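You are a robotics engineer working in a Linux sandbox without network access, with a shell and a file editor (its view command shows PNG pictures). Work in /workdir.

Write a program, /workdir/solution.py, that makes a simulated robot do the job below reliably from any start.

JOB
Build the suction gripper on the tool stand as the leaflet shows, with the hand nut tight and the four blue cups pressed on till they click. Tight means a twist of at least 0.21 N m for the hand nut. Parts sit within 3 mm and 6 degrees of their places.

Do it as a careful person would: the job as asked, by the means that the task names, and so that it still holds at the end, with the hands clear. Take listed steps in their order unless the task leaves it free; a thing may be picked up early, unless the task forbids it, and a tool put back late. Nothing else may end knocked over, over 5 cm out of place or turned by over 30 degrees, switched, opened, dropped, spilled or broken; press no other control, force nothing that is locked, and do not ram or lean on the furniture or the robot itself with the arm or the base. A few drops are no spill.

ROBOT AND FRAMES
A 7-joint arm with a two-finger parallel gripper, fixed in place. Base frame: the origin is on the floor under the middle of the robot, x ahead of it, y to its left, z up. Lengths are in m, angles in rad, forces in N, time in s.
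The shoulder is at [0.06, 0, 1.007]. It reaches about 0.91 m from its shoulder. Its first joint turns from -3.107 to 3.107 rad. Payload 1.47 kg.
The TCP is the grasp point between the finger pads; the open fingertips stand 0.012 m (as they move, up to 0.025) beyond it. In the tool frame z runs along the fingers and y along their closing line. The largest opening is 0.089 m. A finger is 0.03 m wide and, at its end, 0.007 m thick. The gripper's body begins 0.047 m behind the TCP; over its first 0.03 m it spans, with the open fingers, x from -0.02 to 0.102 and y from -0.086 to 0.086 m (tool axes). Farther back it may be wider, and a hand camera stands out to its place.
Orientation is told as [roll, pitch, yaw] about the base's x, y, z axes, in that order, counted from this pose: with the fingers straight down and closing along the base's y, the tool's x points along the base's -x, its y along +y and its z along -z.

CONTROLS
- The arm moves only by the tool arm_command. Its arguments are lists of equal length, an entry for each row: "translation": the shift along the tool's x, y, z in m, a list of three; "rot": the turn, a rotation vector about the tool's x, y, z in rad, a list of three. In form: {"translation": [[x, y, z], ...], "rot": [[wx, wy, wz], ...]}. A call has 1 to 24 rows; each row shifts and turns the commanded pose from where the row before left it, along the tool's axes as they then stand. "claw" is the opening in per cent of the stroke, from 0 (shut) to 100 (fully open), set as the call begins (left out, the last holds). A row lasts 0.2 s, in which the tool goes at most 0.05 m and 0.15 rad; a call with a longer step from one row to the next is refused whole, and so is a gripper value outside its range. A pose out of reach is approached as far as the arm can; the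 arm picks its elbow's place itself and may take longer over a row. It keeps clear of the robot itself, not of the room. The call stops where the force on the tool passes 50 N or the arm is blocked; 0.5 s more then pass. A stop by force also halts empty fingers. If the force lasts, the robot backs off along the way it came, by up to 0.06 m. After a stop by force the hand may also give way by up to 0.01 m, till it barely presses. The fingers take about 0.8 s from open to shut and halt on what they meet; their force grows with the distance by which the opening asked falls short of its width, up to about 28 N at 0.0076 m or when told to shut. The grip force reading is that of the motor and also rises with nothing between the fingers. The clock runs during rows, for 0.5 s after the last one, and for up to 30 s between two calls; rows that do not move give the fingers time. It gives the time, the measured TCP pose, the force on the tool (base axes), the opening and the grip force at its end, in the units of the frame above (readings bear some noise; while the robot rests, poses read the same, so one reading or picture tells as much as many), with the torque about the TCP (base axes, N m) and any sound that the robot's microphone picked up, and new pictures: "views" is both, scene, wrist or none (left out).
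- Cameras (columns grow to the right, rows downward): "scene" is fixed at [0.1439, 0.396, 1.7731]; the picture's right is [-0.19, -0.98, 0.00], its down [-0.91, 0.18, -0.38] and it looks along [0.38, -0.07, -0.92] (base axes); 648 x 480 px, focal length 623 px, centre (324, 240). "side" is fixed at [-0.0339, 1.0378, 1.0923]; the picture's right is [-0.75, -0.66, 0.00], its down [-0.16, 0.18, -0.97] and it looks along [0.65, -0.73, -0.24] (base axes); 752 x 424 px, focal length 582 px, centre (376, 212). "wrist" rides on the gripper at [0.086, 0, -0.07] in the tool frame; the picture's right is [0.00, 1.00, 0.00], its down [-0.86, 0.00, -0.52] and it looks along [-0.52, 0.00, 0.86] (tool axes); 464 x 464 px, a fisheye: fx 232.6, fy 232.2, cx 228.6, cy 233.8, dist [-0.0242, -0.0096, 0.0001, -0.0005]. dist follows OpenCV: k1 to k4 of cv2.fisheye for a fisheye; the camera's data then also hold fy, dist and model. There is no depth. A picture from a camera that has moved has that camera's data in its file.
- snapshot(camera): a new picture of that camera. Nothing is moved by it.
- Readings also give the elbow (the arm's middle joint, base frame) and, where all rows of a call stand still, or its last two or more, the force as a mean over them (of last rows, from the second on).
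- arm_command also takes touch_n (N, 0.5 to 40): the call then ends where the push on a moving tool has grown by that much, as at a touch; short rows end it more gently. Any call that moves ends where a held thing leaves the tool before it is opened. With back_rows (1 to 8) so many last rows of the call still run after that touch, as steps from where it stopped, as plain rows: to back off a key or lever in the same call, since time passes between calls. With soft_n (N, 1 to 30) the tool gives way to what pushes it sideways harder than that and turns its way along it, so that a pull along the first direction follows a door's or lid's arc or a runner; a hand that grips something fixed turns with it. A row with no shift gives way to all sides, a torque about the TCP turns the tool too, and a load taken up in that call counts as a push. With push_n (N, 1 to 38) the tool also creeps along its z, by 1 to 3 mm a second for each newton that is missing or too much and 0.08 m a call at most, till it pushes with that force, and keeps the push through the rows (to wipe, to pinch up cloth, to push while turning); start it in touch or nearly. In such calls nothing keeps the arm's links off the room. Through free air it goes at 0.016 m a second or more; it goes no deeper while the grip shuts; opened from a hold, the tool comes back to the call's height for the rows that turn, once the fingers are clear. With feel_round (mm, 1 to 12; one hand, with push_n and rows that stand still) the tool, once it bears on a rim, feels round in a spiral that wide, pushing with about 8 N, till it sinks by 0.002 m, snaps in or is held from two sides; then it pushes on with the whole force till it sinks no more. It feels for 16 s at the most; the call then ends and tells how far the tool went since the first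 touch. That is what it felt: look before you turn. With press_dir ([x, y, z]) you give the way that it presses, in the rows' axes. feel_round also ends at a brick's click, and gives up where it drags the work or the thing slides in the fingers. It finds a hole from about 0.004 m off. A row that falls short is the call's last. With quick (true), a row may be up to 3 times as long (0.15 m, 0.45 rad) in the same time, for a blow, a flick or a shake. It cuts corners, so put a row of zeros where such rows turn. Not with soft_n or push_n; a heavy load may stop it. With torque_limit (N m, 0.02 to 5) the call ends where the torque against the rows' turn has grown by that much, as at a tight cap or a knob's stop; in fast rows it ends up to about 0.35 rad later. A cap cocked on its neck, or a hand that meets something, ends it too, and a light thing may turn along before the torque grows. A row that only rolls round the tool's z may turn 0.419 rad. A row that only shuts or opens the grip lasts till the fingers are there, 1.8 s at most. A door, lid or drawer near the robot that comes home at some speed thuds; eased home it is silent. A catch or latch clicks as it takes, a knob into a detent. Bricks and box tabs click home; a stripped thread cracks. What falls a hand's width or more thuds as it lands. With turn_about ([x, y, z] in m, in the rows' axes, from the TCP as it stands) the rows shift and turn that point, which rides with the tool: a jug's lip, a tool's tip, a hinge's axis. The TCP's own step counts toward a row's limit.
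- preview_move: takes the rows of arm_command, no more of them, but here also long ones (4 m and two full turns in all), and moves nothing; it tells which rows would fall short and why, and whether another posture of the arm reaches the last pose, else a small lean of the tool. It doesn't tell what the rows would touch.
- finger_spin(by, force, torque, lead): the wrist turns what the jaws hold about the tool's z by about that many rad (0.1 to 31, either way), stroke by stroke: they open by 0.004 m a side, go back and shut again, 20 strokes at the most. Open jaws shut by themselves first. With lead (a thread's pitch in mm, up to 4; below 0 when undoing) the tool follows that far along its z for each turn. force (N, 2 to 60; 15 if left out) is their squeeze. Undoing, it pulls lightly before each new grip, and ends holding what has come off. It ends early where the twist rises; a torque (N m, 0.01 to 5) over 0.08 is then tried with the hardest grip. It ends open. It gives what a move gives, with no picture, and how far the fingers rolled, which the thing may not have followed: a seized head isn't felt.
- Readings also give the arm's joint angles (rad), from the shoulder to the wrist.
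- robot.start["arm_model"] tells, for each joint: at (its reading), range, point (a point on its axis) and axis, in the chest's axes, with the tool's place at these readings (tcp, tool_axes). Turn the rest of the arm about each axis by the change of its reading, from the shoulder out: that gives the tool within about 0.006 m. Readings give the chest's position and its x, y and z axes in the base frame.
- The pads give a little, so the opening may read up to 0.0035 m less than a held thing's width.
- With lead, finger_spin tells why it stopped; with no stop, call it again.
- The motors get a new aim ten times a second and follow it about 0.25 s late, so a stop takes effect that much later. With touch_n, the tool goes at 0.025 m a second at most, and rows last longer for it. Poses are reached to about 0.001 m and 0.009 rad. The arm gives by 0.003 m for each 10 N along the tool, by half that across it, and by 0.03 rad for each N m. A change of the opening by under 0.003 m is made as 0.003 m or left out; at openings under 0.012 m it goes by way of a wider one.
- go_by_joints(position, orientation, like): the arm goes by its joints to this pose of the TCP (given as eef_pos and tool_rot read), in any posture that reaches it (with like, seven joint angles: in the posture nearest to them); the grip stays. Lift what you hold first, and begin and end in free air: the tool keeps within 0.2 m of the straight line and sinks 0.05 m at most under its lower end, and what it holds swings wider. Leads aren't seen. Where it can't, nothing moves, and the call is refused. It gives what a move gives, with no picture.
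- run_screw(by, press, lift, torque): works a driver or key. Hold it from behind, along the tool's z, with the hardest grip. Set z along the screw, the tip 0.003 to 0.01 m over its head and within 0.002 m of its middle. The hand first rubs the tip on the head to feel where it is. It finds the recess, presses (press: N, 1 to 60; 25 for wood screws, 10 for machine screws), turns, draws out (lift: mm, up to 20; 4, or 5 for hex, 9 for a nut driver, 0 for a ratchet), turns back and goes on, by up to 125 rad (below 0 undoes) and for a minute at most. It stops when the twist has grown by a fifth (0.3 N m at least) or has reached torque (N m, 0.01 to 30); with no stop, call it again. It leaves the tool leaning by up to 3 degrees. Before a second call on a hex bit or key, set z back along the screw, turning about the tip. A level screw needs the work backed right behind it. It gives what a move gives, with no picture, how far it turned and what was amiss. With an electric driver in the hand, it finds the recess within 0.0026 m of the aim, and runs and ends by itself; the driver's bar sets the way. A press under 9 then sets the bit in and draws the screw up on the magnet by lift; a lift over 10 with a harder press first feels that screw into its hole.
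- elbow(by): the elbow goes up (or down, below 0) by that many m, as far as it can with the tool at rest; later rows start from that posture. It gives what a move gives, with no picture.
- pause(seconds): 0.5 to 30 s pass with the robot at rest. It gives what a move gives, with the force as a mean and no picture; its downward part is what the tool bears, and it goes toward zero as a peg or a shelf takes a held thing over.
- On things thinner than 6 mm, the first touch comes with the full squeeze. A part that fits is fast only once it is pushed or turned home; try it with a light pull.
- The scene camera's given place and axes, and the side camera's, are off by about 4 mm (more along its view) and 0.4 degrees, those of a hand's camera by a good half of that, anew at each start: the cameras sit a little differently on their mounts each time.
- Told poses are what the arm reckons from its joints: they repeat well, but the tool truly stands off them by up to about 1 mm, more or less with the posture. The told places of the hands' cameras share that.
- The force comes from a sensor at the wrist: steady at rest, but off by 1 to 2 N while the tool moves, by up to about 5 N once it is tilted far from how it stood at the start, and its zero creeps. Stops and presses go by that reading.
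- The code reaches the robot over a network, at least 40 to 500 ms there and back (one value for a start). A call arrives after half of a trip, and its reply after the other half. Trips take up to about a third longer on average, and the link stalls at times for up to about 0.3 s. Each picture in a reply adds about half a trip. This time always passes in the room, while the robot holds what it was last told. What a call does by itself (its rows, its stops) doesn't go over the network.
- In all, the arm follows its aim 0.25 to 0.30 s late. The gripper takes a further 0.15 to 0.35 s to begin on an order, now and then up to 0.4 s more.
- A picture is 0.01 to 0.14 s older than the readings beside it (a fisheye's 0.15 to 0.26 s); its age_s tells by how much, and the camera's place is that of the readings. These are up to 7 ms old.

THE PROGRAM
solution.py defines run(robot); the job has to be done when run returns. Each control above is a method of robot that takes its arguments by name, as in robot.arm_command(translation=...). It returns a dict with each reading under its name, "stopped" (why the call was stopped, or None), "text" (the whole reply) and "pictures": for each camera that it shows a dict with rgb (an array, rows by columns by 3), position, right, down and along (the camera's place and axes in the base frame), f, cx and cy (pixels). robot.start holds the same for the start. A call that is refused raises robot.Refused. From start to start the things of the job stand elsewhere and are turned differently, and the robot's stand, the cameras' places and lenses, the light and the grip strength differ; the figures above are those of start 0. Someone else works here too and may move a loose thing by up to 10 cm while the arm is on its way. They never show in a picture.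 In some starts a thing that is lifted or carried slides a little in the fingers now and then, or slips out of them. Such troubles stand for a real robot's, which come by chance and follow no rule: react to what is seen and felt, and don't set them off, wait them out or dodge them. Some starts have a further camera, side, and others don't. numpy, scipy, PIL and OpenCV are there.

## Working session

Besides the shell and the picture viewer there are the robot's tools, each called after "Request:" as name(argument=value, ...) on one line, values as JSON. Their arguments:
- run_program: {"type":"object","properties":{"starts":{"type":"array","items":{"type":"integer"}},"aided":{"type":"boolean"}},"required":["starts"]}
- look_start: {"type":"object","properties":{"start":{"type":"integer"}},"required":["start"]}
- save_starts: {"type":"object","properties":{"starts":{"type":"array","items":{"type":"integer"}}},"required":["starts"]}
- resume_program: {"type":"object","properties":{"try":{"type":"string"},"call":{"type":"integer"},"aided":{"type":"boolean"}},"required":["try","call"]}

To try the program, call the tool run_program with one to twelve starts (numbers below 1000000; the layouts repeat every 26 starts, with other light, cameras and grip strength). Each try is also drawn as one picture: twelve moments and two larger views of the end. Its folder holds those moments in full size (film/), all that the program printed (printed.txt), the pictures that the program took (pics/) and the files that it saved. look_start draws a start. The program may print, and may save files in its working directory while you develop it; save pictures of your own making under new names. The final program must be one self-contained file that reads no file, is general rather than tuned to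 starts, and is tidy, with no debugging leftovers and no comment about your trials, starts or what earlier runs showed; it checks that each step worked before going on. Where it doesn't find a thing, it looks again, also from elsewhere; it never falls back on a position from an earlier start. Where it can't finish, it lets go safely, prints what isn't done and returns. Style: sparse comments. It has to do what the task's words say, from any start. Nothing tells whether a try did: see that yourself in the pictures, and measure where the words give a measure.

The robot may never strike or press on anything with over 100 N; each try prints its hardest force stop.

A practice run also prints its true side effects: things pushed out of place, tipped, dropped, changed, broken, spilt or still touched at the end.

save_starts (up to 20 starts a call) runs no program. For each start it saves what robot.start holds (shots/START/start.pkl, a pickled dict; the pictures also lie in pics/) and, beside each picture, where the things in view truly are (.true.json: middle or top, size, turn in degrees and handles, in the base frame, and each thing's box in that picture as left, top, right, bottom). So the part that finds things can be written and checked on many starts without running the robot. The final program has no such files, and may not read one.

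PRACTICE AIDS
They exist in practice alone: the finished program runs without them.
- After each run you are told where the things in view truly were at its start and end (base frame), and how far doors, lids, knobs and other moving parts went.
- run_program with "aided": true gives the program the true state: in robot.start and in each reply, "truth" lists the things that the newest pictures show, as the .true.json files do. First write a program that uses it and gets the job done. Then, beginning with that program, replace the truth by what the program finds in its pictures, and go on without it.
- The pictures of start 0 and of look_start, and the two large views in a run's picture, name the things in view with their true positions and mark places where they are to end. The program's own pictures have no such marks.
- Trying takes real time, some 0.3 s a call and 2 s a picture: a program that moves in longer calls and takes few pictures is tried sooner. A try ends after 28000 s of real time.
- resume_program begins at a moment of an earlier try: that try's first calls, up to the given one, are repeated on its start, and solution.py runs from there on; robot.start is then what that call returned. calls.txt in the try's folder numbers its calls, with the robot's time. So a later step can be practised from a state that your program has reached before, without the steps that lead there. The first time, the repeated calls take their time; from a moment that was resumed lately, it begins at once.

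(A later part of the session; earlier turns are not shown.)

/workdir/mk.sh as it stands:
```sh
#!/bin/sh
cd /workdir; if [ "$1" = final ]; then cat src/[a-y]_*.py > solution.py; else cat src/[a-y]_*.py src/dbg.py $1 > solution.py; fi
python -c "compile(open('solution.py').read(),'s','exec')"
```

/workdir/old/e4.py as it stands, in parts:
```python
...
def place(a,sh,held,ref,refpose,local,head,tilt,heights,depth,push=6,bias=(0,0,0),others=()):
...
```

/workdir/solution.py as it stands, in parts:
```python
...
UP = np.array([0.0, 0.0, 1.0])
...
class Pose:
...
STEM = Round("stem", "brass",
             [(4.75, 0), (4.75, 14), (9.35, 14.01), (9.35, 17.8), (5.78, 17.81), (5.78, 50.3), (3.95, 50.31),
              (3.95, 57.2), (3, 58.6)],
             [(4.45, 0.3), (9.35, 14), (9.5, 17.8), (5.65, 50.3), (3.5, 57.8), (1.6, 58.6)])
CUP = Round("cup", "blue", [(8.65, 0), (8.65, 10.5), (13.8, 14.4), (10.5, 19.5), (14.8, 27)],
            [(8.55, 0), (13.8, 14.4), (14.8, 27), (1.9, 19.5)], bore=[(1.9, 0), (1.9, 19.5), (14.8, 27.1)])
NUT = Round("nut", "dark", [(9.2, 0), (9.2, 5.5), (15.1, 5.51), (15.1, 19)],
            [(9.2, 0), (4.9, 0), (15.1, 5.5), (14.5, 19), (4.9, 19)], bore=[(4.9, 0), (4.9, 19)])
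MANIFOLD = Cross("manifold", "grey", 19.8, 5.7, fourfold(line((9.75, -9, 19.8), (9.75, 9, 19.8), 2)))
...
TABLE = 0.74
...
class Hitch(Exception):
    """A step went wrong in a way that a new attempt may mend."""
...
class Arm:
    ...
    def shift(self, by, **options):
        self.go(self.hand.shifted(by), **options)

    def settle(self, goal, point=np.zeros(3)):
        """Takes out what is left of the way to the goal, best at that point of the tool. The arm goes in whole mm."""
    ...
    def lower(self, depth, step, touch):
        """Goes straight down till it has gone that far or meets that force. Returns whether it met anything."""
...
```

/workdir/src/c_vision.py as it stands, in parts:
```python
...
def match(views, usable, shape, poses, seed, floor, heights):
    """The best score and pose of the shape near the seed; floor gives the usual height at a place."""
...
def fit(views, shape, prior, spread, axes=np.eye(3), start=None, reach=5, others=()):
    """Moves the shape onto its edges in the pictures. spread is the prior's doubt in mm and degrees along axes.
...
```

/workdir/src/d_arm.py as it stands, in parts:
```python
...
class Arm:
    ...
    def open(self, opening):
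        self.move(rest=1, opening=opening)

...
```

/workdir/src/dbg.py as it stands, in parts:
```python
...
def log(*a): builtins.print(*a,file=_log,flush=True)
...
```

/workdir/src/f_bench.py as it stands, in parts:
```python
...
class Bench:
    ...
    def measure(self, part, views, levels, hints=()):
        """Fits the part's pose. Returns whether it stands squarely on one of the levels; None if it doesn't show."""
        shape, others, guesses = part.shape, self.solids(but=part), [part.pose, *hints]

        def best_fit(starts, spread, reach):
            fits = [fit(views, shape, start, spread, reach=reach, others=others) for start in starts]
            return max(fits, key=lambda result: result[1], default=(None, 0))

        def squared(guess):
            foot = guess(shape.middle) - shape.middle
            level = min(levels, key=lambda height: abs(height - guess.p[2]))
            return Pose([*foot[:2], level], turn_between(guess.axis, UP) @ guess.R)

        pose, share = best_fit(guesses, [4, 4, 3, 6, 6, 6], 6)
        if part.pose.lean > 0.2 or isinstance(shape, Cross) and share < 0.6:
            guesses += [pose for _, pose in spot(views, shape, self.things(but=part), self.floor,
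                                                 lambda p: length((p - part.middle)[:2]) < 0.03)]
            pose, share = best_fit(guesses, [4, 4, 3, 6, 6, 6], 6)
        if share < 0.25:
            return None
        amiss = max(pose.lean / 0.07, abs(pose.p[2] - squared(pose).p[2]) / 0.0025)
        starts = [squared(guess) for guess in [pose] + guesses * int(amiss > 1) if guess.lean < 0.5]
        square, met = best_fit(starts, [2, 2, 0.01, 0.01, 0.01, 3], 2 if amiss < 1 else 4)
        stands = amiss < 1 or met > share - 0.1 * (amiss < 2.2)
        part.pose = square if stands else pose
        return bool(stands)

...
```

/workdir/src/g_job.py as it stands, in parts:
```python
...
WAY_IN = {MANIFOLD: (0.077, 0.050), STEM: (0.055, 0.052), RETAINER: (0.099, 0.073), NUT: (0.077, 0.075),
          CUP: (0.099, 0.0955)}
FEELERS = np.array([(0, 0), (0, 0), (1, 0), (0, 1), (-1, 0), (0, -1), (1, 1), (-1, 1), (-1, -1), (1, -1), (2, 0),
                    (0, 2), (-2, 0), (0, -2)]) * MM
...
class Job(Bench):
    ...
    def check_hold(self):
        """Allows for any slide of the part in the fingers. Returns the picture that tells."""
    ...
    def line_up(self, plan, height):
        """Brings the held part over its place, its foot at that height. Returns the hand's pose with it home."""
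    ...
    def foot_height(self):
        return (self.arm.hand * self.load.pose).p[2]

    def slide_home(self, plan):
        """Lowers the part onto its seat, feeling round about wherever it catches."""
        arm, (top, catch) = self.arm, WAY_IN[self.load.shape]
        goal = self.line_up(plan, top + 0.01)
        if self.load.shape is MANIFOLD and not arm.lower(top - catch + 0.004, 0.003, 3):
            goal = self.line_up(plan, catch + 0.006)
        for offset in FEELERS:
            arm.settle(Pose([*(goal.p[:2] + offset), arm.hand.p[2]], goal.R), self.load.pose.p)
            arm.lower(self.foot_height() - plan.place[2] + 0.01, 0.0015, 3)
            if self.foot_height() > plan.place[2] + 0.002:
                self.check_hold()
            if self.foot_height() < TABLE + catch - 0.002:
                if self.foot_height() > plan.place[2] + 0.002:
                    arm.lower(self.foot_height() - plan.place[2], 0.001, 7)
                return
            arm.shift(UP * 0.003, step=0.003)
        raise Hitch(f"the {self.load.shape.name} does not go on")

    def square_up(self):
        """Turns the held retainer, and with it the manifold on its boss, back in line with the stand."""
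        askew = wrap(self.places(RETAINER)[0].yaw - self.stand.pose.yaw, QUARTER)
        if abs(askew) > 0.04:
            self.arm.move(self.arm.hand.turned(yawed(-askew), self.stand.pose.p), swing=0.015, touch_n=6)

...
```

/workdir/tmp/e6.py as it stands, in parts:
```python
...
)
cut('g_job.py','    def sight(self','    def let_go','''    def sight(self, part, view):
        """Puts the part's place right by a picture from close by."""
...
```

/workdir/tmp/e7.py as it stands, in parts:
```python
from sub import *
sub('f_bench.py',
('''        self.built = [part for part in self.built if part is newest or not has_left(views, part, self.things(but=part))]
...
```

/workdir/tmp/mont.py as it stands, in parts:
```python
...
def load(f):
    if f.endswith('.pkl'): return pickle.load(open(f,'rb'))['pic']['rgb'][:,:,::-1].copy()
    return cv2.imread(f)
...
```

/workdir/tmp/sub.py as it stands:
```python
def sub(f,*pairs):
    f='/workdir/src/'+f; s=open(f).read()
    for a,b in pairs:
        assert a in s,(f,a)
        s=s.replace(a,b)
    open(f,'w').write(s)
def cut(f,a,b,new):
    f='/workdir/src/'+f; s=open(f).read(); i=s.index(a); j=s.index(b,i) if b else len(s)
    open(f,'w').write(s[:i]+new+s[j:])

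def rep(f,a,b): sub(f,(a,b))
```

```bash
cd /workdir/runs && awk '/^\[377\] mount/,/^\[460\]/' 035_start330/log.txt | cut -c1-210 | grep -v '^  plan\|spot\|^  \.' | head -90
```

```text
[377] mount  t=804.1
  held@380 cup [591.6 248.9 110.2] y-154.5 a[0.2 0.1] d[ 0.   0.3 -0.2] | err [-0.4 -0.1 -1.3] tilt 2
  fit@380 line_up group [-0.2  0.6  0. ] y-0.0 a[0. 0.] d[-0.2  0.6 -0. ] s0.79 
  +383 arm n14 touch_n=3 p[591.8 251.1 126.7] F[0.1, -0.4, -1.4] T0.0 w29.0 g26 j0.8  STOP stopped in row 12: the force on the tool changed by as much as was asked; the commanded pose now lies on the row's line
  +385 arm n5 push_n=5 p[592.2 251.2 122.2] F[-3.5, -1.8, 4.9] T0.0 w29.0 g26 j0.8  
  +386 arm n5 push_n=8 soft_n=1.5 p[592.  251.2 122. ] F[-0.7, -1.3, 8.2] T0.0 w29.0 g26 j0.8  
  +387 arm n5 push_n=11 soft_n=1.5 p[591.9 251.2 121.8] F[-1.0, -0.7, 10.5] T0.0 w29.0 g26 j0.8  
  +388 arm n5 push_n=14 soft_n=1.5 p[591.8 251.2 121.7] F[0.0, -0.3, 12.8] T0.0 w29.0 g26 j0.8  
  +389 arm n5 push_n=17 soft_n=1.5 p[591.2 250.9 121. ] F[1.8, 0.1, 15.0] T0.01 w29.0 g26 j0.8 {'heard': 'snap'} 
  +390 arm n5 push_n=1 soft_n=1.5 p[591.3 250.8 121. ] F[1.0, -0.2, 2.9] T-0.02 w29.0 g26 j0.8  
[392] inspect cup [590.7 250.7  91.1] y-154.6 a[-0.1 -0.4] t=830.4
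  fit@396 follow group [-0.1 -0.1 -0. ] y0.0 a[-0. -0.] d[-0.1 -0.1  0. ] s0.76 
  fit@396 follow group [ 0.5 -1.1 -0. ] y0.1 a[-0. -0.] d[-0. -0.  0.] s0.76 
  fit@396 best_fit cup [590.4 249.3  93.7] y-154.8 a[3.  3.5] d[ 0.4 -0.5  2.5] s0.87 | err [ 0.1 -0.9  2.1] tilt 0
  fit@396 best_fit cup [590.4 249.4  93.7] y-88.9 a[3.  3.3] d[-0.7  0.6  1.7] s0.88 | err [ 0.1 -0.8  2.2] tilt 0
  fit@396 best_fit cup [592.2 249.8  91.9] y-89.0 a[-0.  0.] d[ 1.1 -0.4  0. ] s0.76 | err [ 1.2 -1.2  0.4] tilt 0
  fit@396 best_fit cup [592.2 249.8  91.9] y-154.6 a[-0.  0.] d[ 1.4 -0.8  0. ] s0.76 | err [ 1.2 -1.2  0.4] tilt 0
  fit@396 best_fit cup [592.2 249.8  91.9] y-88.7 a[-0.  0.] d[0.4 0.2 0. ] s0.76 | err [ 1.2 -1.2  0.4] tilt 0
[396] step t=835.7
[398] examine cup [590.4 249.4  93.7] y-88.9 a[3.  3.3] t=841.2
  fit@402 best_fit cup [591.4 249.5  93.1] y-88.9 a[0.3 3.2] d[ 0.4  0.1 -0.6] s0.85 | err [ 0.5 -0.8  1.6] tilt 0
  fit@402 best_fit cup [591.9 250.3  91.9] y-88.9 a[-0.  0.] d[0.4 0.1 0. ] s0.78 | err [ 0.9 -0.7  0.4] tilt 0
[402] finish cup [591.9 250.3  91.9] y-88.9 a[-0.  0.] t=845.6
[402] grasp  t=845.6
  fit@404 sight cup [591.7 250.8  91.9] y-88.9 a[0. 0.] d[-0.2  0.5  0. ] s0.85 | err [ 0.7 -0.2  0.4] tilt 0
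  +405 arm n4 touch_n=6 p[591.5 251.4 124.2] F[0.9, -0.2, -0.9] T0.01 w41.6 g0 j0.6  
  fit@408 sight cup [591.5 250.6  91.9] y-88.9 a[-0.  0.] d[-0.2 -0.1  0. ] s0.79 | err [ 0.5 -0.4  0.4] tilt 0
  held@410 cup [591.6 250.6  92.1] y-154.9 a[-0. -0.] d[ 0.  -0.1 -0.2] | err [ 0.6 -0.4  0.6] tilt 0
  +413 arm n5 push_n=1 soft_n=1.5 p[592.  250.6 121.6] F[0.9, -2.3, 1.7] T0.0 w29.0 g23 j0.6  
[415] inspect cup [591.7 250.5  91.9] y-154.9 a[-0.1 -0.1] t=861.8
  fit@419 follow group [ 0.2  0.2 -0. ] y0.0 a[-0.  0.] d[0.2 0.2 0. ] s0.79 
  fit@419 follow group [-0.1  0.1 -0. ] y-0.0 a[-0. -0.] d[-0.  0.  0.] s0.78 
  fit@419 best_fit cup [590.8 249.3  93.1] y-154.6 a[2.7 3.6] d[-0.2 -0.3  1.2] s0.87 | err [ 0.5 -0.9  1.6] tilt 0
  fit@419 best_fit cup [590.9 249.4  93.1] y-88.3 a[2.4 3.3] d[-0.5  0.4  1.2] s0.89 | err [ 0.5 -0.8  1.6] tilt 0
  fit@419 best_fit cup [592.3 250.1  91.9] y-88.3 a[-0.  0.] d[ 0.8 -0.1  0. ] s0.77 | err [ 1.3 -0.9  0.4] tilt 0
  fit@419 best_fit cup [592.3 250.2  91.9] y-154.9 a[0. 0.] d[ 0.6 -0.3  0. ] s0.75 | err [ 1.3 -0.8  0.4] tilt 0
  fit@419 best_fit cup [592.3 250.1  91.9] y-88.7 a[-0.  0.] d[0.3 0.3 0. ] s0.77 | err [ 1.3 -0.9  0.4] tilt 0
[419] step t=867.0
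[421] examine cup [590.9 249.4  93.1] y-88.3 a[2.4 3.3] t=872.3
  fit@425 best_fit cup [591.4 249.4  93. ] y-88.3 a[0.5 3.4] d[ 0.   0.  -0.1] s0.86 | err [ 0.5 -0.8  1.5] tilt 0
  fit@425 best_fit cup [591.9 250.3  91.9] y-88.3 a[-0.  0.] d[0.4 0.1 0. ] s0.75 | err [ 0.9 -0.7  0.4] tilt 0
[425] finish cup [591.9 250.3  91.9] y-88.3 a[-0.  0.] t=876.8
[425] grasp  t=876.8
  fit@427 sight cup [591.5 250.4  91.9] y-88.3 a[0. 0.] d[-0.4  0.1  0. ] s0.85 | err [ 0.5 -0.6  0.4] tilt 0
  +428 arm n4 touch_n=6 p[591.1 250.  124.1] F[1.0, -0.3, -0.8] T0.01 w41.6 g0 j0.6  
  fit@430 sight cup [591.5 250.5  91.9] y-88.3 a[-0.  0.] d[0. 0. 0.] s0.86 | err [ 0.5 -0.5  0.4] tilt 0
  held@432 cup [591.6 250.6  91.7] y-154.8 a[-0.2  0. ] d[ 0.1 -0.1  0.5] | err [ 0.6 -0.4  0.2] tilt 0
  +436 arm n5 push_n=1 soft_n=1.5 p[591.1 250.3 121.5] F[2.6, 1.4, 2.0] T0.01 w29.0 g23 j0.6  
[438] inspect cup [591.7 250.5  92.2] y-154.8 a[-0.4 -0. ] t=893.6
  fit@442 follow group [0.2 0.3 0. ] y0.0 a[0. 0.] d[ 0.2  0.3 -0. ] s0.80 
  fit@442 follow group [ 0. -0.  0.] y0.0 a[0. 0.] d[ 0.  0. -0.] s0.79 
  fit@442 best_fit cup [591.6 249.9  92.7] y-154.8 a[1.3 2.4] d[ 0.3 -0.   0.4] s0.85 | err [ 0.9 -0.5  1.2] tilt 0
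  fit@442 best_fit cup [591.6 249.9  92.7] y-88.6 a[1.1 2.4] d[-0.3  0.4  0.8] s0.88 | err [ 0.9 -0.5  1.2] tilt 0
  fit@442 best_fit cup [592.4 250.5  91.9] y-88.6 a[-0.  0.] d[0.5 0.  0. ] s0.80 | err [ 1.4 -0.5  0.4] tilt 0
[442] step t=898.8
[444] examine cup [518.3 117.7   5. ] y0.0 a[0. 0.] t=903.8
  fit@448 best_fit cup [518.  118.    5.6] y-0.1 a[2.5 3.3] d[0.3 1.  0.5] s0.93 | err [ 0.5 -0.3  0. ] tilt 0
  fit@448 best_fit cup [518.9 119.1   5. ] y0.0 a[-0.  0.] d[0.3 0.3 0. ] s0.89 | err [ 0.9  0.1 -0.5] tilt 0
  fit@448 best_fit cup [518.9 119.1   5. ] y0.0 a[-0.  0.] d[0.6 1.4 0. ] s0.90 | err [ 0.9  0.1 -0.5] tilt 0
[448] grasp  t=908.7
  fit@450 sight cup [518.5 119.3   5. ] y-0.0 a[0. 0.] d[-0.4  0.2 -0. ] s0.90 | err [ 0.5  0.3 -0.5] tilt 0
  +451 arm n8 touch_n=6 p[518.6 118.7  35.9] F[1.0, -0.3, -1.1] T0.0 w41.6 g0 j0.3  
  fit@456 sight cup [518.2 118.4   5. ] y-0.0 a[-0.  0.] d[-0.3 -0.9  0. ] s0.84 | err [ 0.2 -0.6 -0.5] tilt 0
  held@458 cup [518.6 118.4   4.1] y-108.3 a[-0. -0.] d[ 0.  -0.2  1.6] | err [-0.4 -0.7 -1.4] tilt 2
[460] mount  t=926.1
```

```bash
cd /workdir && cat > tmp/leanstat.py <<'E'
import re,glob,sys
import numpy as np
from collections import defaultdict
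D=defaultdict(list)
for f in sorted(sum([glob.glob(f'/workdir/runs/{r}*/log.txt') for r in sys.argv[1:]],[])):
    ph=''
    for l in open(f):
        if l.startswith('['): ph=l.split()[1]
        m=re.match(r'  fit@(\d+) best_fit (\w+) \[(.*?)\] y\S+ a\[(.*?)\] d\[.*?\] s(\S+) \| err \[(.*?)\] tilt (\d+)',l)
        if m:
            a=np.array(m[4].split(),float); e=np.array(m[6].split(),float)
            if np.abs(a).max()>0.05 and float(m[5])>0.4 and np.linalg.norm(e)<6:
                D[m[2],ph,'sq' if int(m[7])<=1 else 'lean' if int(m[7])<15 else 'far'].append((np.linalg.norm(a),e[2],int(m[7])))
for k,v in sorted(D.items()):
    v=np.array(v); print(k,len(v),'lean',np.percentile(v[:,0],[50,90,99,100]).round(1),'dz',np.percentile(v[:,1],[0,1,50,99,100]).round(1), sorted(set(v[:,2].astype(int).tolist())) if k[2]=='lean' else '')
E
python3 tmp/leanstat.py 032 033 034 035; grep -B6 'move_aside cup' runs/035_start327/log.txt runs/035_start333/log.txt | cut -c1-220
```

```text
('cup', 'examine', 'far') 36 lean [55.9 57.2 57.3 57.3] dz [-1.7 -1.7  0.2  1.9  1.9] 
('cup', 'examine', 'sq') 333 lean [1.7 3.  5.  6.2] dz [-3.1 -1.2  0.4  2.   2.9] 
('cup', 'inspect', 'sq') 382 lean [1.1 2.7 4.3 4.6] dz [-0.6 -0.4  0.7  2.6  3.5] 
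('manifold', 'examine', 'sq') 54 lean [0.5 0.8 1.2 1.2] dz [-2.  -1.5  0.1  1.2  1.4] 
('manifold', 'inspect', 'sq') 91 lean [0.4 0.8 1.3 1.3] dz [-1.  -1.   0.1  0.9  0.9] 
('nut', 'examine', 'far') 9 lean [57.3 57.3 57.3 57.3] dz [0.5 0.5 0.7 1.5 1.5] 
('nut', 'examine', 'lean') 1 lean [16.7 16.7 16.7 16.7] dz [0.5 0.5 0.5 0.5 0.5] [13]
('nut', 'examine', 'sq') 88 lean [1.7 3.6 6.5 6.8] dz [-0.6 -0.5  1.2  2.6  3. ] 
('nut', 'inspect', 'sq') 94 lean [2.2 3.5 5.  5.1] dz [ 0.  -0.   0.7  1.8  1.8] 
('retainer', 'examine', 'far') 4 lean [16.8 19.4 20.3 20.4] dz [1.2 1.2 1.7 1.7 1.7] 
('retainer', 'examine', 'sq') 74 lean [0.4 0.8 1.2 1.2] dz [-1.  -0.7  0.9  2.2  2.9] 
('retainer', 'inspect', 'far') 2 lean [16.9 18.5 18.8 18.9] dz [-2.1 -2.1 -1.   0.2  0.2] 
('retainer', 'inspect', 'sq') 94 lean [0.4 1.  1.3 1.3] dz [-0.1 -0.   1.   1.9  1.9] 
('stem', 'examine', 'far') 32 lean [56.8 56.9 57.  57. ] dz [0.  0.  0.6 1.2 1.2] 
('stem', 'examine', 'sq') 264 lean [0.4 0.8 2.9 7.6] dz [-0.5  0.1  1.5  4.   4.3] 
('stem', 'inspect', 'sq') 384 lean [0.6 1.1 2.  2.5] dz [-3.1 -1.   1.1  2.7  3.4] 
runs/035_start327/log.txt-  .460 arm n9 claw=33.8 p[376.3 176.  132.1] F[-0.3, -0.4, -0.3] T0.0 w29.7 g0 j0.1  
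runs/035_start327/log.txt-  .462 arm n8 claw=33.8 p[261.8 301.  131.5] F[-0.3, -0.5, -0.6] T0.0 w29.7 g0 j0.5  
runs/035_start327/log.txt-  fit@463 best_fit cup [347.3 283.2   8.7] y-32.9 a[ 40.2 -36.6] d[-0.7  1.6 -0.3] s0.82 | err [1.7 0.6 0. ] tilt 69
runs/035_start327/log.txt-  spot cup ['0.65 [345.2 280.3  11.7] y-30.0 a[ 49.2 -28.4]']
runs/035_start327/log.txt-  fit@463 best_fit cup [347.3 283.2   8.7] y-32.9 a[ 40.2 -36.6] d[-0.7  1.6 -0.3] s0.82 | err [1.7 0.6 0. ] tilt 69
runs/035_start327/log.txt-  fit@463 best_fit cup [347.3 283.2   8.7] y-32.8 a[ 40.2 -36.6] d[-0.   1.  -0.3] s0.81 | err [1.8 0.6 0. ] tilt 69
runs/035_start327/log.txt:[463] move_aside cup [347.3 283.2   8.7] y-32.9 a[ 40.2 -36.6] t=891.2
--
runs/035_start333/log.txt-  .56 arm n5 claw=33.8 p[472.9  39.4 121.9] F[0.7, -0.8, -1.4] T0.08 w29.6 g0 j0.0  
runs/035_start333/log.txt-  .58 arm n8 claw=33.8 p[422.2 200.5 122.4] F[0.7, -1.2, -1.3] T0.1 w29.6 g0 j0.5  
runs/035_start333/log.txt-  fit@59 best_fit stem [473.   61.3   1.9] y0.8 a[-0.1  0. ] d[-0.2  0.5  1.9] s0.87 | err [1.  0.3 2.2] tilt 0
runs/035_start333/log.txt-  fit@59 best_fit stem [472.7  61.3   0. ] y0.8 a[0. 0.] d[-0.2  0.   0. ] s0.77 | err [0.7 0.3 0.3] tilt 0
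runs/035_start333/log.txt-  fit@59 best_fit cup [515.4 140.2   0.9] y0.1 a[-1.8 -0.2] d[ 0.3 -0.5 -2.5] s0.93 | err [1.  0.1 0.4] tilt 0
runs/035_start333/log.txt-  fit@59 best_fit cup [514.9 140.1   0. ] y0.1 a[-0. -0.] d[-0.1  0.   0. ] s0.94 | err [ 0.9  0.1 -0.5] tilt 0
runs/035_start333/log.txt:[59] move_aside cup [514.9 140.1   0. ] y0.1 a[-0. -0.] t=120.7
--
runs/035_start333/log.txt-[447] step t=845.1
runs/035_start333/log.txt-[447] examine cup [662.5  42.7   0.9] y0.2 a[-3.9  4.4] t=845.1
runs/035_start333/log.txt-  .448 arm n10 claw=33.8 p[508.8 117.5 145.2] F[0.6, -1.3, -2.3] T0.12 w30.0 g0 j0.5  
runs/035_start333/log.txt-  .450 arm n10 claw=33.8 p[580.6 -47.6 115.2] F[0.7, -0.9, -2.1] T0.09 w30.0 g0 j0.2  
runs/035_start333/log.txt-  fit@451 best_fit cup [662.   44.6   1.3] y0.1 a[-1.6  0.4] d[-0.   1.   0.5] s0.90 | err [ 0.6 -0.3  0.8] tilt 0
runs/035_start333/log.txt-  fit@451 best_fit cup [661.8  44.9   0. ] y0.0 a[-0. -0.] d[0.2 0.2 0. ] s0.87 | err [ 0.8 -0.1 -0.5] tilt 0
runs/035_start333/log.txt:[451] move_aside cup [661.8  44.9   0. ] y0.0 a[-0. -0.] t=850.4
```

```bash
cd /workdir/runs && awk '/^\[128\] mount/,/inspect/' 035_start331/log.txt | cut -c1-170 | grep -v '^  plan\|spot\| pau ' | head -90
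```

```text
[128] mount  t=226.3
  .129 arm n24  p[542.2 200.9 132.1] F[-0.1, -0.4, -0.4] T0.0 w12.2 g28 j1.0  
  .130 arm n3  p[541.9 200.9 121.9] F[-0.1, -0.3, -0.2] T0.0 w12.2 g28 j1.0  
  .131 arm n2  p[542.2 201.3 113.3] F[-0.2, -0.2, -0.1] T0.01 w12.2 g28 j1.0  
  .132 arm n2  p[541.2 200.2 112. ] F[-0.1, -0.2, -0.2] T0.0 w12.2 g27 j1.0  
  held@133 stem [540.6 199.9  64.8] y-157.4 a[-0.1 -0.1] d[-0.  -0.2  0. ] | err [-1.5 -0.1  0.1] tilt 0
  fit@133 line_up group [0.2 0.2 0. ] y0.0 a[0. 0.] d[0.2 0.2 0. ] s0.67 
  .134 arm n2  p[542.2 200.2 112.9] F[-0.2, -0.3, -0.3] T-0.01 w12.2 g28 j1.0  
  +135 arm n23 touch_n=3 p[542.6 200.  102.6] F[-0.2, -0.1, 0.6] T0.0 w12.2 g28 j0.9  STOP stopped in row 10: the force on the tool changed by as much as was asked; the c
  held@137 stem [542.1 199.7  55.5] y-157.4 a[-0.2 -0.1] d[ 0.1 -0.1 -0.1] | err [-1.  -0.4  0.8] tilt 0
  .138 arm n2  p[542.4 199.8 105.5] F[-0.3, -0.2, -0.3] T-0.01 w12.2 g28 j0.9  
  .139 arm n2  p[541.3 200.6 105.3] F[-0.3, -0.2, -0.2] T-0.01 w12.2 g28 j0.9  
  +140 arm n19 touch_n=3 p[541. 201. 101.] F[-0.7, -0.3, 0.5] T-0.01 w12.2 g28 j0.9  STOP stopped in row 6: the force on the tool changed by as much as was asked; the com
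  held@142 stem [540.4 200.7  53.3] y-157.4 a[-0.2 -0.1] d[ 0.1 -0.2  0.5] | err [-1.7 -0.3 -0.4] tilt 0
  .143 arm n2  p[541.3 201.1 103.7] F[-0.2, -0.2, -0.3] T0.0 w12.2 g28 j0.9  
  .144 arm n2  p[543.3 201.3 103.7] F[-0.3, -0.4, -0.3] T0.0 w12.2 g28 j0.9  
  .145 arm n2  p[543.3 200.1 103.4] F[-0.1, -0.1, -0.4] T0.0 w12.2 g28 j0.9  
  +146 arm n18 touch_n=3 p[543.6 200.3 102.5] F[0.0, -0.1, 0.7] T-0.01 w12.2 g28 j0.9  STOP stopped in row 3: the force on the tool changed by as much as was asked; the c
  held@148 stem [543.1 200.   55.2] y-157.4 a[-0.2 -0.1] d[ 0.  -0.1  0.1] | err [-1.  -0.1  0.5] tilt 0
  .149 arm n2  p[543.5 200.  105.6] F[-0.4, -0.1, -0.4] T-0.01 w12.2 g27 j0.9  
  .150 arm n2  p[541.2 202.  105.4] F[-0.1, 0.0, -0.4] T-0.01 w12.2 g28 j0.9  
  .151 arm n2  p[542.3 202.1 105.2] F[-0.2, -0.1, -0.4] T-0.01 w12.2 g28 j0.9  
  +152 arm n19 touch_n=3 p[542.4 202.1 102.4] F[-0.5, -0.2, 0.5] T0.0 w12.2 g28 j0.9  STOP stopped in row 4: the force on the tool changed by as much as was asked; the co
  held@154 stem [542.  201.6  55.2] y-157.4 a[-0.2 -0.1] d[ 0.   0.1 -0. ] | err [-1.2 -0.4  0.5] tilt 0
  .155 arm n2  p[542.2 202.  105.3] F[-0.2, -0.2, -0.4] T-0.01 w12.2 g28 j0.9  
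  .156 arm n2  p[541.3 200.9 105.2] F[-0.1, 0.0, -0.4] T0.0 w12.2 g28 j0.9  
  +157 arm n19 touch_n=3 p[540.6 201.  100.5] F[-0.6, -0.1, -0.4] T0.0 w12.2 g29 j0.9  STOP stopped in row 6: the force on the tool changed by as much as was asked; the c
  held@159 stem [540.2 200.7  53.2] y-157.4 a[-0.2 -0.1] d[ 0.1 -0.1  0.2] | err [-0.9 -0.4  0.5] tilt 0
  .160 arm n2  p[540.9 201.  103.5] F[-0.2, -0.1, -0.4] T0.0 w12.2 g28 j0.9  
  .161 arm n2  p[542.  199.9 103.3] F[-0.2, -0.2, -0.4] T-0.01 w12.2 g28 j0.9  
  +162 arm n17 touch_n=3 p[541.3 200.3 101.2] F[-0.9, -0.1, 0.0] T0.0 w12.2 g28 j0.9  STOP stopped in row 4: the force on the tool changed by as much as was asked; the co
  held@164 stem [541.  199.9  58.1] y-157.4 a[-0. -0.] d[ 0. -0. -4.] | err [-1.  -1.1  4.4] tilt 0
  .165 arm n2  p[542.5 200.  104.6] F[-0.3, -0.1, -0.5] T0.0 w12.2 g28 j0.9  
  .166 arm n2  p[542.2 201.7 104.2] F[-0.3, -0.3, -0.4] T-0.01 w12.2 g27 j0.9  
  .167 arm n2  p[543.2 202.  104.2] F[-0.3, -0.2, -0.4] T-0.01 w12.2 g28 j0.9  
  +168 arm n21 touch_n=3 p[543.3 201.8 102.5] F[-0.4, 0.0, 0.4] T-0.01 w12.2 g28 j0.9  STOP stopped in row 3: the force on the tool changed by as much as was asked; the c
  held@170 stem [542.9 201.4  55.2] y-157.4 a[-0.3 -0.1] d[0.1 0.  4.1] | err [-1.3 -0.7  0.5] tilt 0
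  .171 arm n2  p[543.1 201.6 105.5] F[-0.2, -0.1, -0.4] T-0.01 w12.2 g27 j0.9  
  .172 arm n2  p[541.  201.3 105.2] F[-0.2, -0.2, -0.2] T0.0 w12.2 g28 j0.9  
  +173 arm n19 touch_n=3 p[541.1 201.4 100.9] F[-0.5, -0.4, 0.3] T0.0 w12.2 g28 j0.9  STOP stopped in row 5: the force on the tool changed by as much as was asked; the co
  held@175 stem [540.7 200.8  53.7] y-157.4 a[-0.3 -0. ] d[ 0.1  0.  -0. ] | err [-1.4 -1.2 -0. ] tilt 0
  .176 arm n2  p[541.  201.4 103.9] F[-0.1, -0.5, -0.4] T0.0 w12.2 g28 j0.9  
  .177 arm n2  p[541.  200.7 103.9] F[-0.3, 0.0, -0.3] T-0.01 w12.2 g28 j0.9  
  .178 arm n2  p[541.  199.2 103.7] F[-0.3, -0.2, -0.1] T0.0 w12.2 g28 j0.9  
  +179 arm n18 touch_n=3 p[540.8 199.6 100.8] F[-0.6, 0.2, 0.3] T-0.01 w12.2 g28 j0.9  STOP stopped in row 5: the force on the tool changed by as much as was asked; the c
  held@181 stem [540.7 198.5  54. ] y-157.4 a[-0.3 -0.1] d[ 0.  -0.1 -0.4] | err [-0.4 -0.5  0.3] tilt 0
  .182 arm n2  p[541.  198.5 103.7] F[-0.3, -0.1, -0.4] T0.0 w12.2 g28 j0.9  
  .183 arm n2  p[542.9 199.9 103.5] F[-0.2, 0.0, -0.3] T0.0 w12.2 g28 j0.9  
  +184 arm n18 touch_n=3 p[543.1 200.1 102.7] F[-0.4, -0.4, 0.4] T-0.01 w12.2 g28 j0.9  STOP stopped in row 4: the force on the tool changed by as much as was asked; the 
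  held@186 stem [542.7 199.8  55.5] y-157.4 a[-0.3 -0.2] d[ 0.  -0.2 -0. ] | err [-1.4 -0.3  0.8] tilt 0
  .187 arm n2  p[543.  199.7 105.3] F[-0.2, -0.1, -0.4] T-0.01 w12.2 g28 j0.9  
  .188 arm n2  p[544.  200.6 105. ] F[-0.4, -0.2, -0.5] T-0.01 w12.2 g28 j0.9  
  +189 arm n19 touch_n=3 p[543.9 200.9 102.6] F[-0.2, -0.1, 0.2] T-0.01 w12.2 g28 j0.9  STOP stopped in row 4: the force on the tool changed by as much as was asked; the 
  held@191 stem [543.5 200.4  55.2] y-157.4 a[-0.3 -0.2] d[ 0.  -0.1  0.1] | err [-1.7 -0.7  0.5] tilt 0
  .192 arm n2  p[543.7 200.6 105.4] F[-0.2, 0.0, -0.3] T0.0 w12.2 g28 j0.9  
  .193 arm n2  p[542.4 203.1 105.7] F[-0.3, -0.2, -0.3] T0.01 w12.2 g29 j0.9  
  +194 arm n19 touch_n=3 p[542.4 203.1 102.4] F[-0.1, -0.2, 0.5] T0.0 w12.2 g28 j0.9  STOP stopped in row 4: the force on the tool changed by as much as was asked; the co
  held@196 stem [542.  202.6  55.1] y-157.4 a[-0.3 -0.1] d[0.1 0.1 0. ] | err [-1.1 -0.5  0.4] tilt 0
  .197 arm n2  p[541.9 203.  105. ] F[-0.2, -0.2, -0.4] T0.0 w12.2 g28 j0.9  
  .198 arm n2  p[540.3 200.7 105.1] F[-0.3, 0.0, -0.4] T0.0 w12.2 g28 j0.9  
  +199 arm n19 touch_n=3 p[540.5 200.9  87.5] F[-0.2, -0.2, 0.6] T0.0 w12.2 g28 j0.9  STOP stopped in row 15: the force on the tool changed by as much as was asked; the c
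  .201 arm n1 claw=27.1 p[540.6 200.8  87.5] F[0.0, 0.0, 0.1] T0.01 w23.7 g0 j0.9  
  .202 arm n3  p[539.7 200.7 127.1] F[-0.2, -0.1, 0.0] T0.0 w23.7 g0 j0.9  
[202] inspect stem [539.9 200.6  39.9] y-157.4 a[-0.2 -0.1] t=308.3
```

```bash
cd /workdir/tmp && python3 - <<'E'
from sub import *
rep('f_bench.py','''        amiss = max(pose.lean / 0.07, abs(pose.p[2] - squared(pose).p[2]) / 0.0025)
''','''        amiss = max(pose.lean / (0.11 if shape in (CUP, NUT) else 0.07), abs(pose.p[2] - squared(pose).p[2]) / 0.003)
''')
cut('g_job.py','    def slide_home(self, plan):','    def square_up(self):','''    def slide_home(self, plan):
        """Lowers the part onto its seat. Where it catches, feels round the spot at which it has come deepest."""
        arm, (top, catch) = self.arm, WAY_IN[self.load.shape]
        goal = self.line_up(plan, top + 0.01)
        if self.load.shape is MANIFOLD and not arm.lower(top - catch + 0.004, 0.003, 3):
            goal = self.line_up(plan, catch + 0.006)
        centre, offsets, catches = goal.p[:2], iter(FEELERS), []
        for _ in FEELERS:
            arm.settle(Pose([*(centre + next(offsets)), arm.hand.p[2]], goal.R), self.load.pose.p)
            arm.lower(self.foot_height() - plan.place[2] + 0.01, 0.0015, 3)
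            if self.foot_height() > plan.place[2] + 0.002:
                self.check_hold()
            if self.foot_height() < TABLE + catch - 0.002:
                if self.foot_height() > plan.place[2] + 0.002:
                    arm.lower(self.foot_height() - plan.place[2], 0.001, 7)
                return
            if catches and arm.hand.p[2] < min(catches) - 0.001:
                centre, offsets = arm.hand.p[:2], iter(FEELERS[2:])
            catches.append(arm.hand.p[2])
            arm.shift(UP * 0.003, step=0.003)
        raise Hitch(f"the {self.load.shape.name} does not go on")

''')
E
cd .. && ./mk.sh final && awk 'length>120' solution.py; ./mk.sh; awk '/^\[166\] mount/,/inspect/' runs/035_start334/log.txt | cut -c1-130 | grep 'touch_n\|held'
```

```text
  held@170 stem [641.3  99.   64.9] y-170.2 a[-0.3  0.2] d[ 0.1 -0.   0.2] | err [-1.9  0.1 -0.8] tilt 0
  +172 arm n23 touch_n=3 p[640.3 100.8 101.5] F[-0.4, 0.7, 0.5] T0.0 w11.9 g28 j0.6  STOP stopped in row 12: the force on the tool
  held@174 stem [639.9 100.5  52.9] y-170.2 a[-0.3  0.2] d[0.1 0.  0.6] | err [-1.3  0.6 -0.8] tilt 0
  +176 arm n18 touch_n=3 p[640.3 100.6 101.1] F[-0.4, 0.8, -0.2] T0.01 w11.9 g28 j0.6  STOP stopped in row 5: the force on the too
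  held@178 stem [639.8 100.4  52.2] y-170.2 a[-0.3  0.2] d[ 0.1 -0.2  0.8] | err [-1.3  0.6 -0.5] tilt 0
  +183 arm n18 touch_n=3 p[642.2 100.6 103.2] F[0.1, 0.8, 0.7] T0.0 w11.9 g28 j0.6  STOP stopped in row 4: the force on the tool c
  held@185 stem [641.8 100.5  54.9] y-170.2 a[-0.4  0.2] d[ 0.1 -0.2  0.2] | err [-1.4  0.6  0.2] tilt 0
  +189 arm n18 touch_n=3 p[640.6 101.2 101.7] F[0.0, 0.5, 0.3] T0.0 w11.9 g28 j0.6  STOP stopped in row 6: the force on the tool c
  held@191 stem [640.1 101.   53. ] y-170.2 a[-0.3  0.3] d[ 0.1 -0.1  0.6] | err [-2.   0.2 -0.7] tilt 0
  +197 arm n18 touch_n=3 p[640.3 100.5 101.4] F[-0.1, 1.0, 0.1] T0.01 w11.9 g28 j0.6  STOP stopped in row 5: the force on the tool
  held@199 stem [639.8 100.3  52.9] y-170.2 a[-0.3  0.2] d[ 0.1 -0.1  0.5] | err [-1.3  0.4 -0.8] tilt 0
  +203 arm n17 touch_n=3 p[640.4  99.1 101.4] F[-0.4, 1.3, 0.1] T0.01 w11.9 g28 j0.6  STOP stopped in row 5: the force on the tool
  held@205 stem [640.1  98.8  53.2] y-170.2 a[-0.2  0.3] d[ 0.1 -0.1  0.3] | err [-2.  -0.1 -0.5] tilt 0
  +208 arm n18 touch_n=3 p[640.6 101.1 102.1] F[-0.5, 0.6, 0.4] T0.01 w11.9 g28 j0.5  STOP stopped in row 5: the force on the tool
  held@210 stem [640.2 100.9  53.4] y-170.2 a[-0.2  0.2] d[ 0.1 -0.2  0.7] | err [-1.9  0.  -0.3] tilt 0
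  +213 arm n18 touch_n=3 p[639.9 100.5  88.3] F[0.7, 0.6, 0.9] T0.0 w11.9 g28 j0.5  STOP stopped in row 13: the force on the tool 
```

```bash
cd /workdir/tmp && python3 - <<'E'
from sub import *
rep('g_job.py','''            arm.lower(self.foot_height() - plan.place[2] + 0.01, 0.0015, 3)
''','''            touch = 6 if catches and self.load.shape is STEM else 3  # a stem slides in along its hole's chamfer
            arm.lower(self.foot_height() - plan.place[2] + 0.01, 0.0015, touch)
''')
E
cd .. && ./mk.sh final && awk 'length>120' solution.py; ./mk.sh
```

```text
(no output)
```

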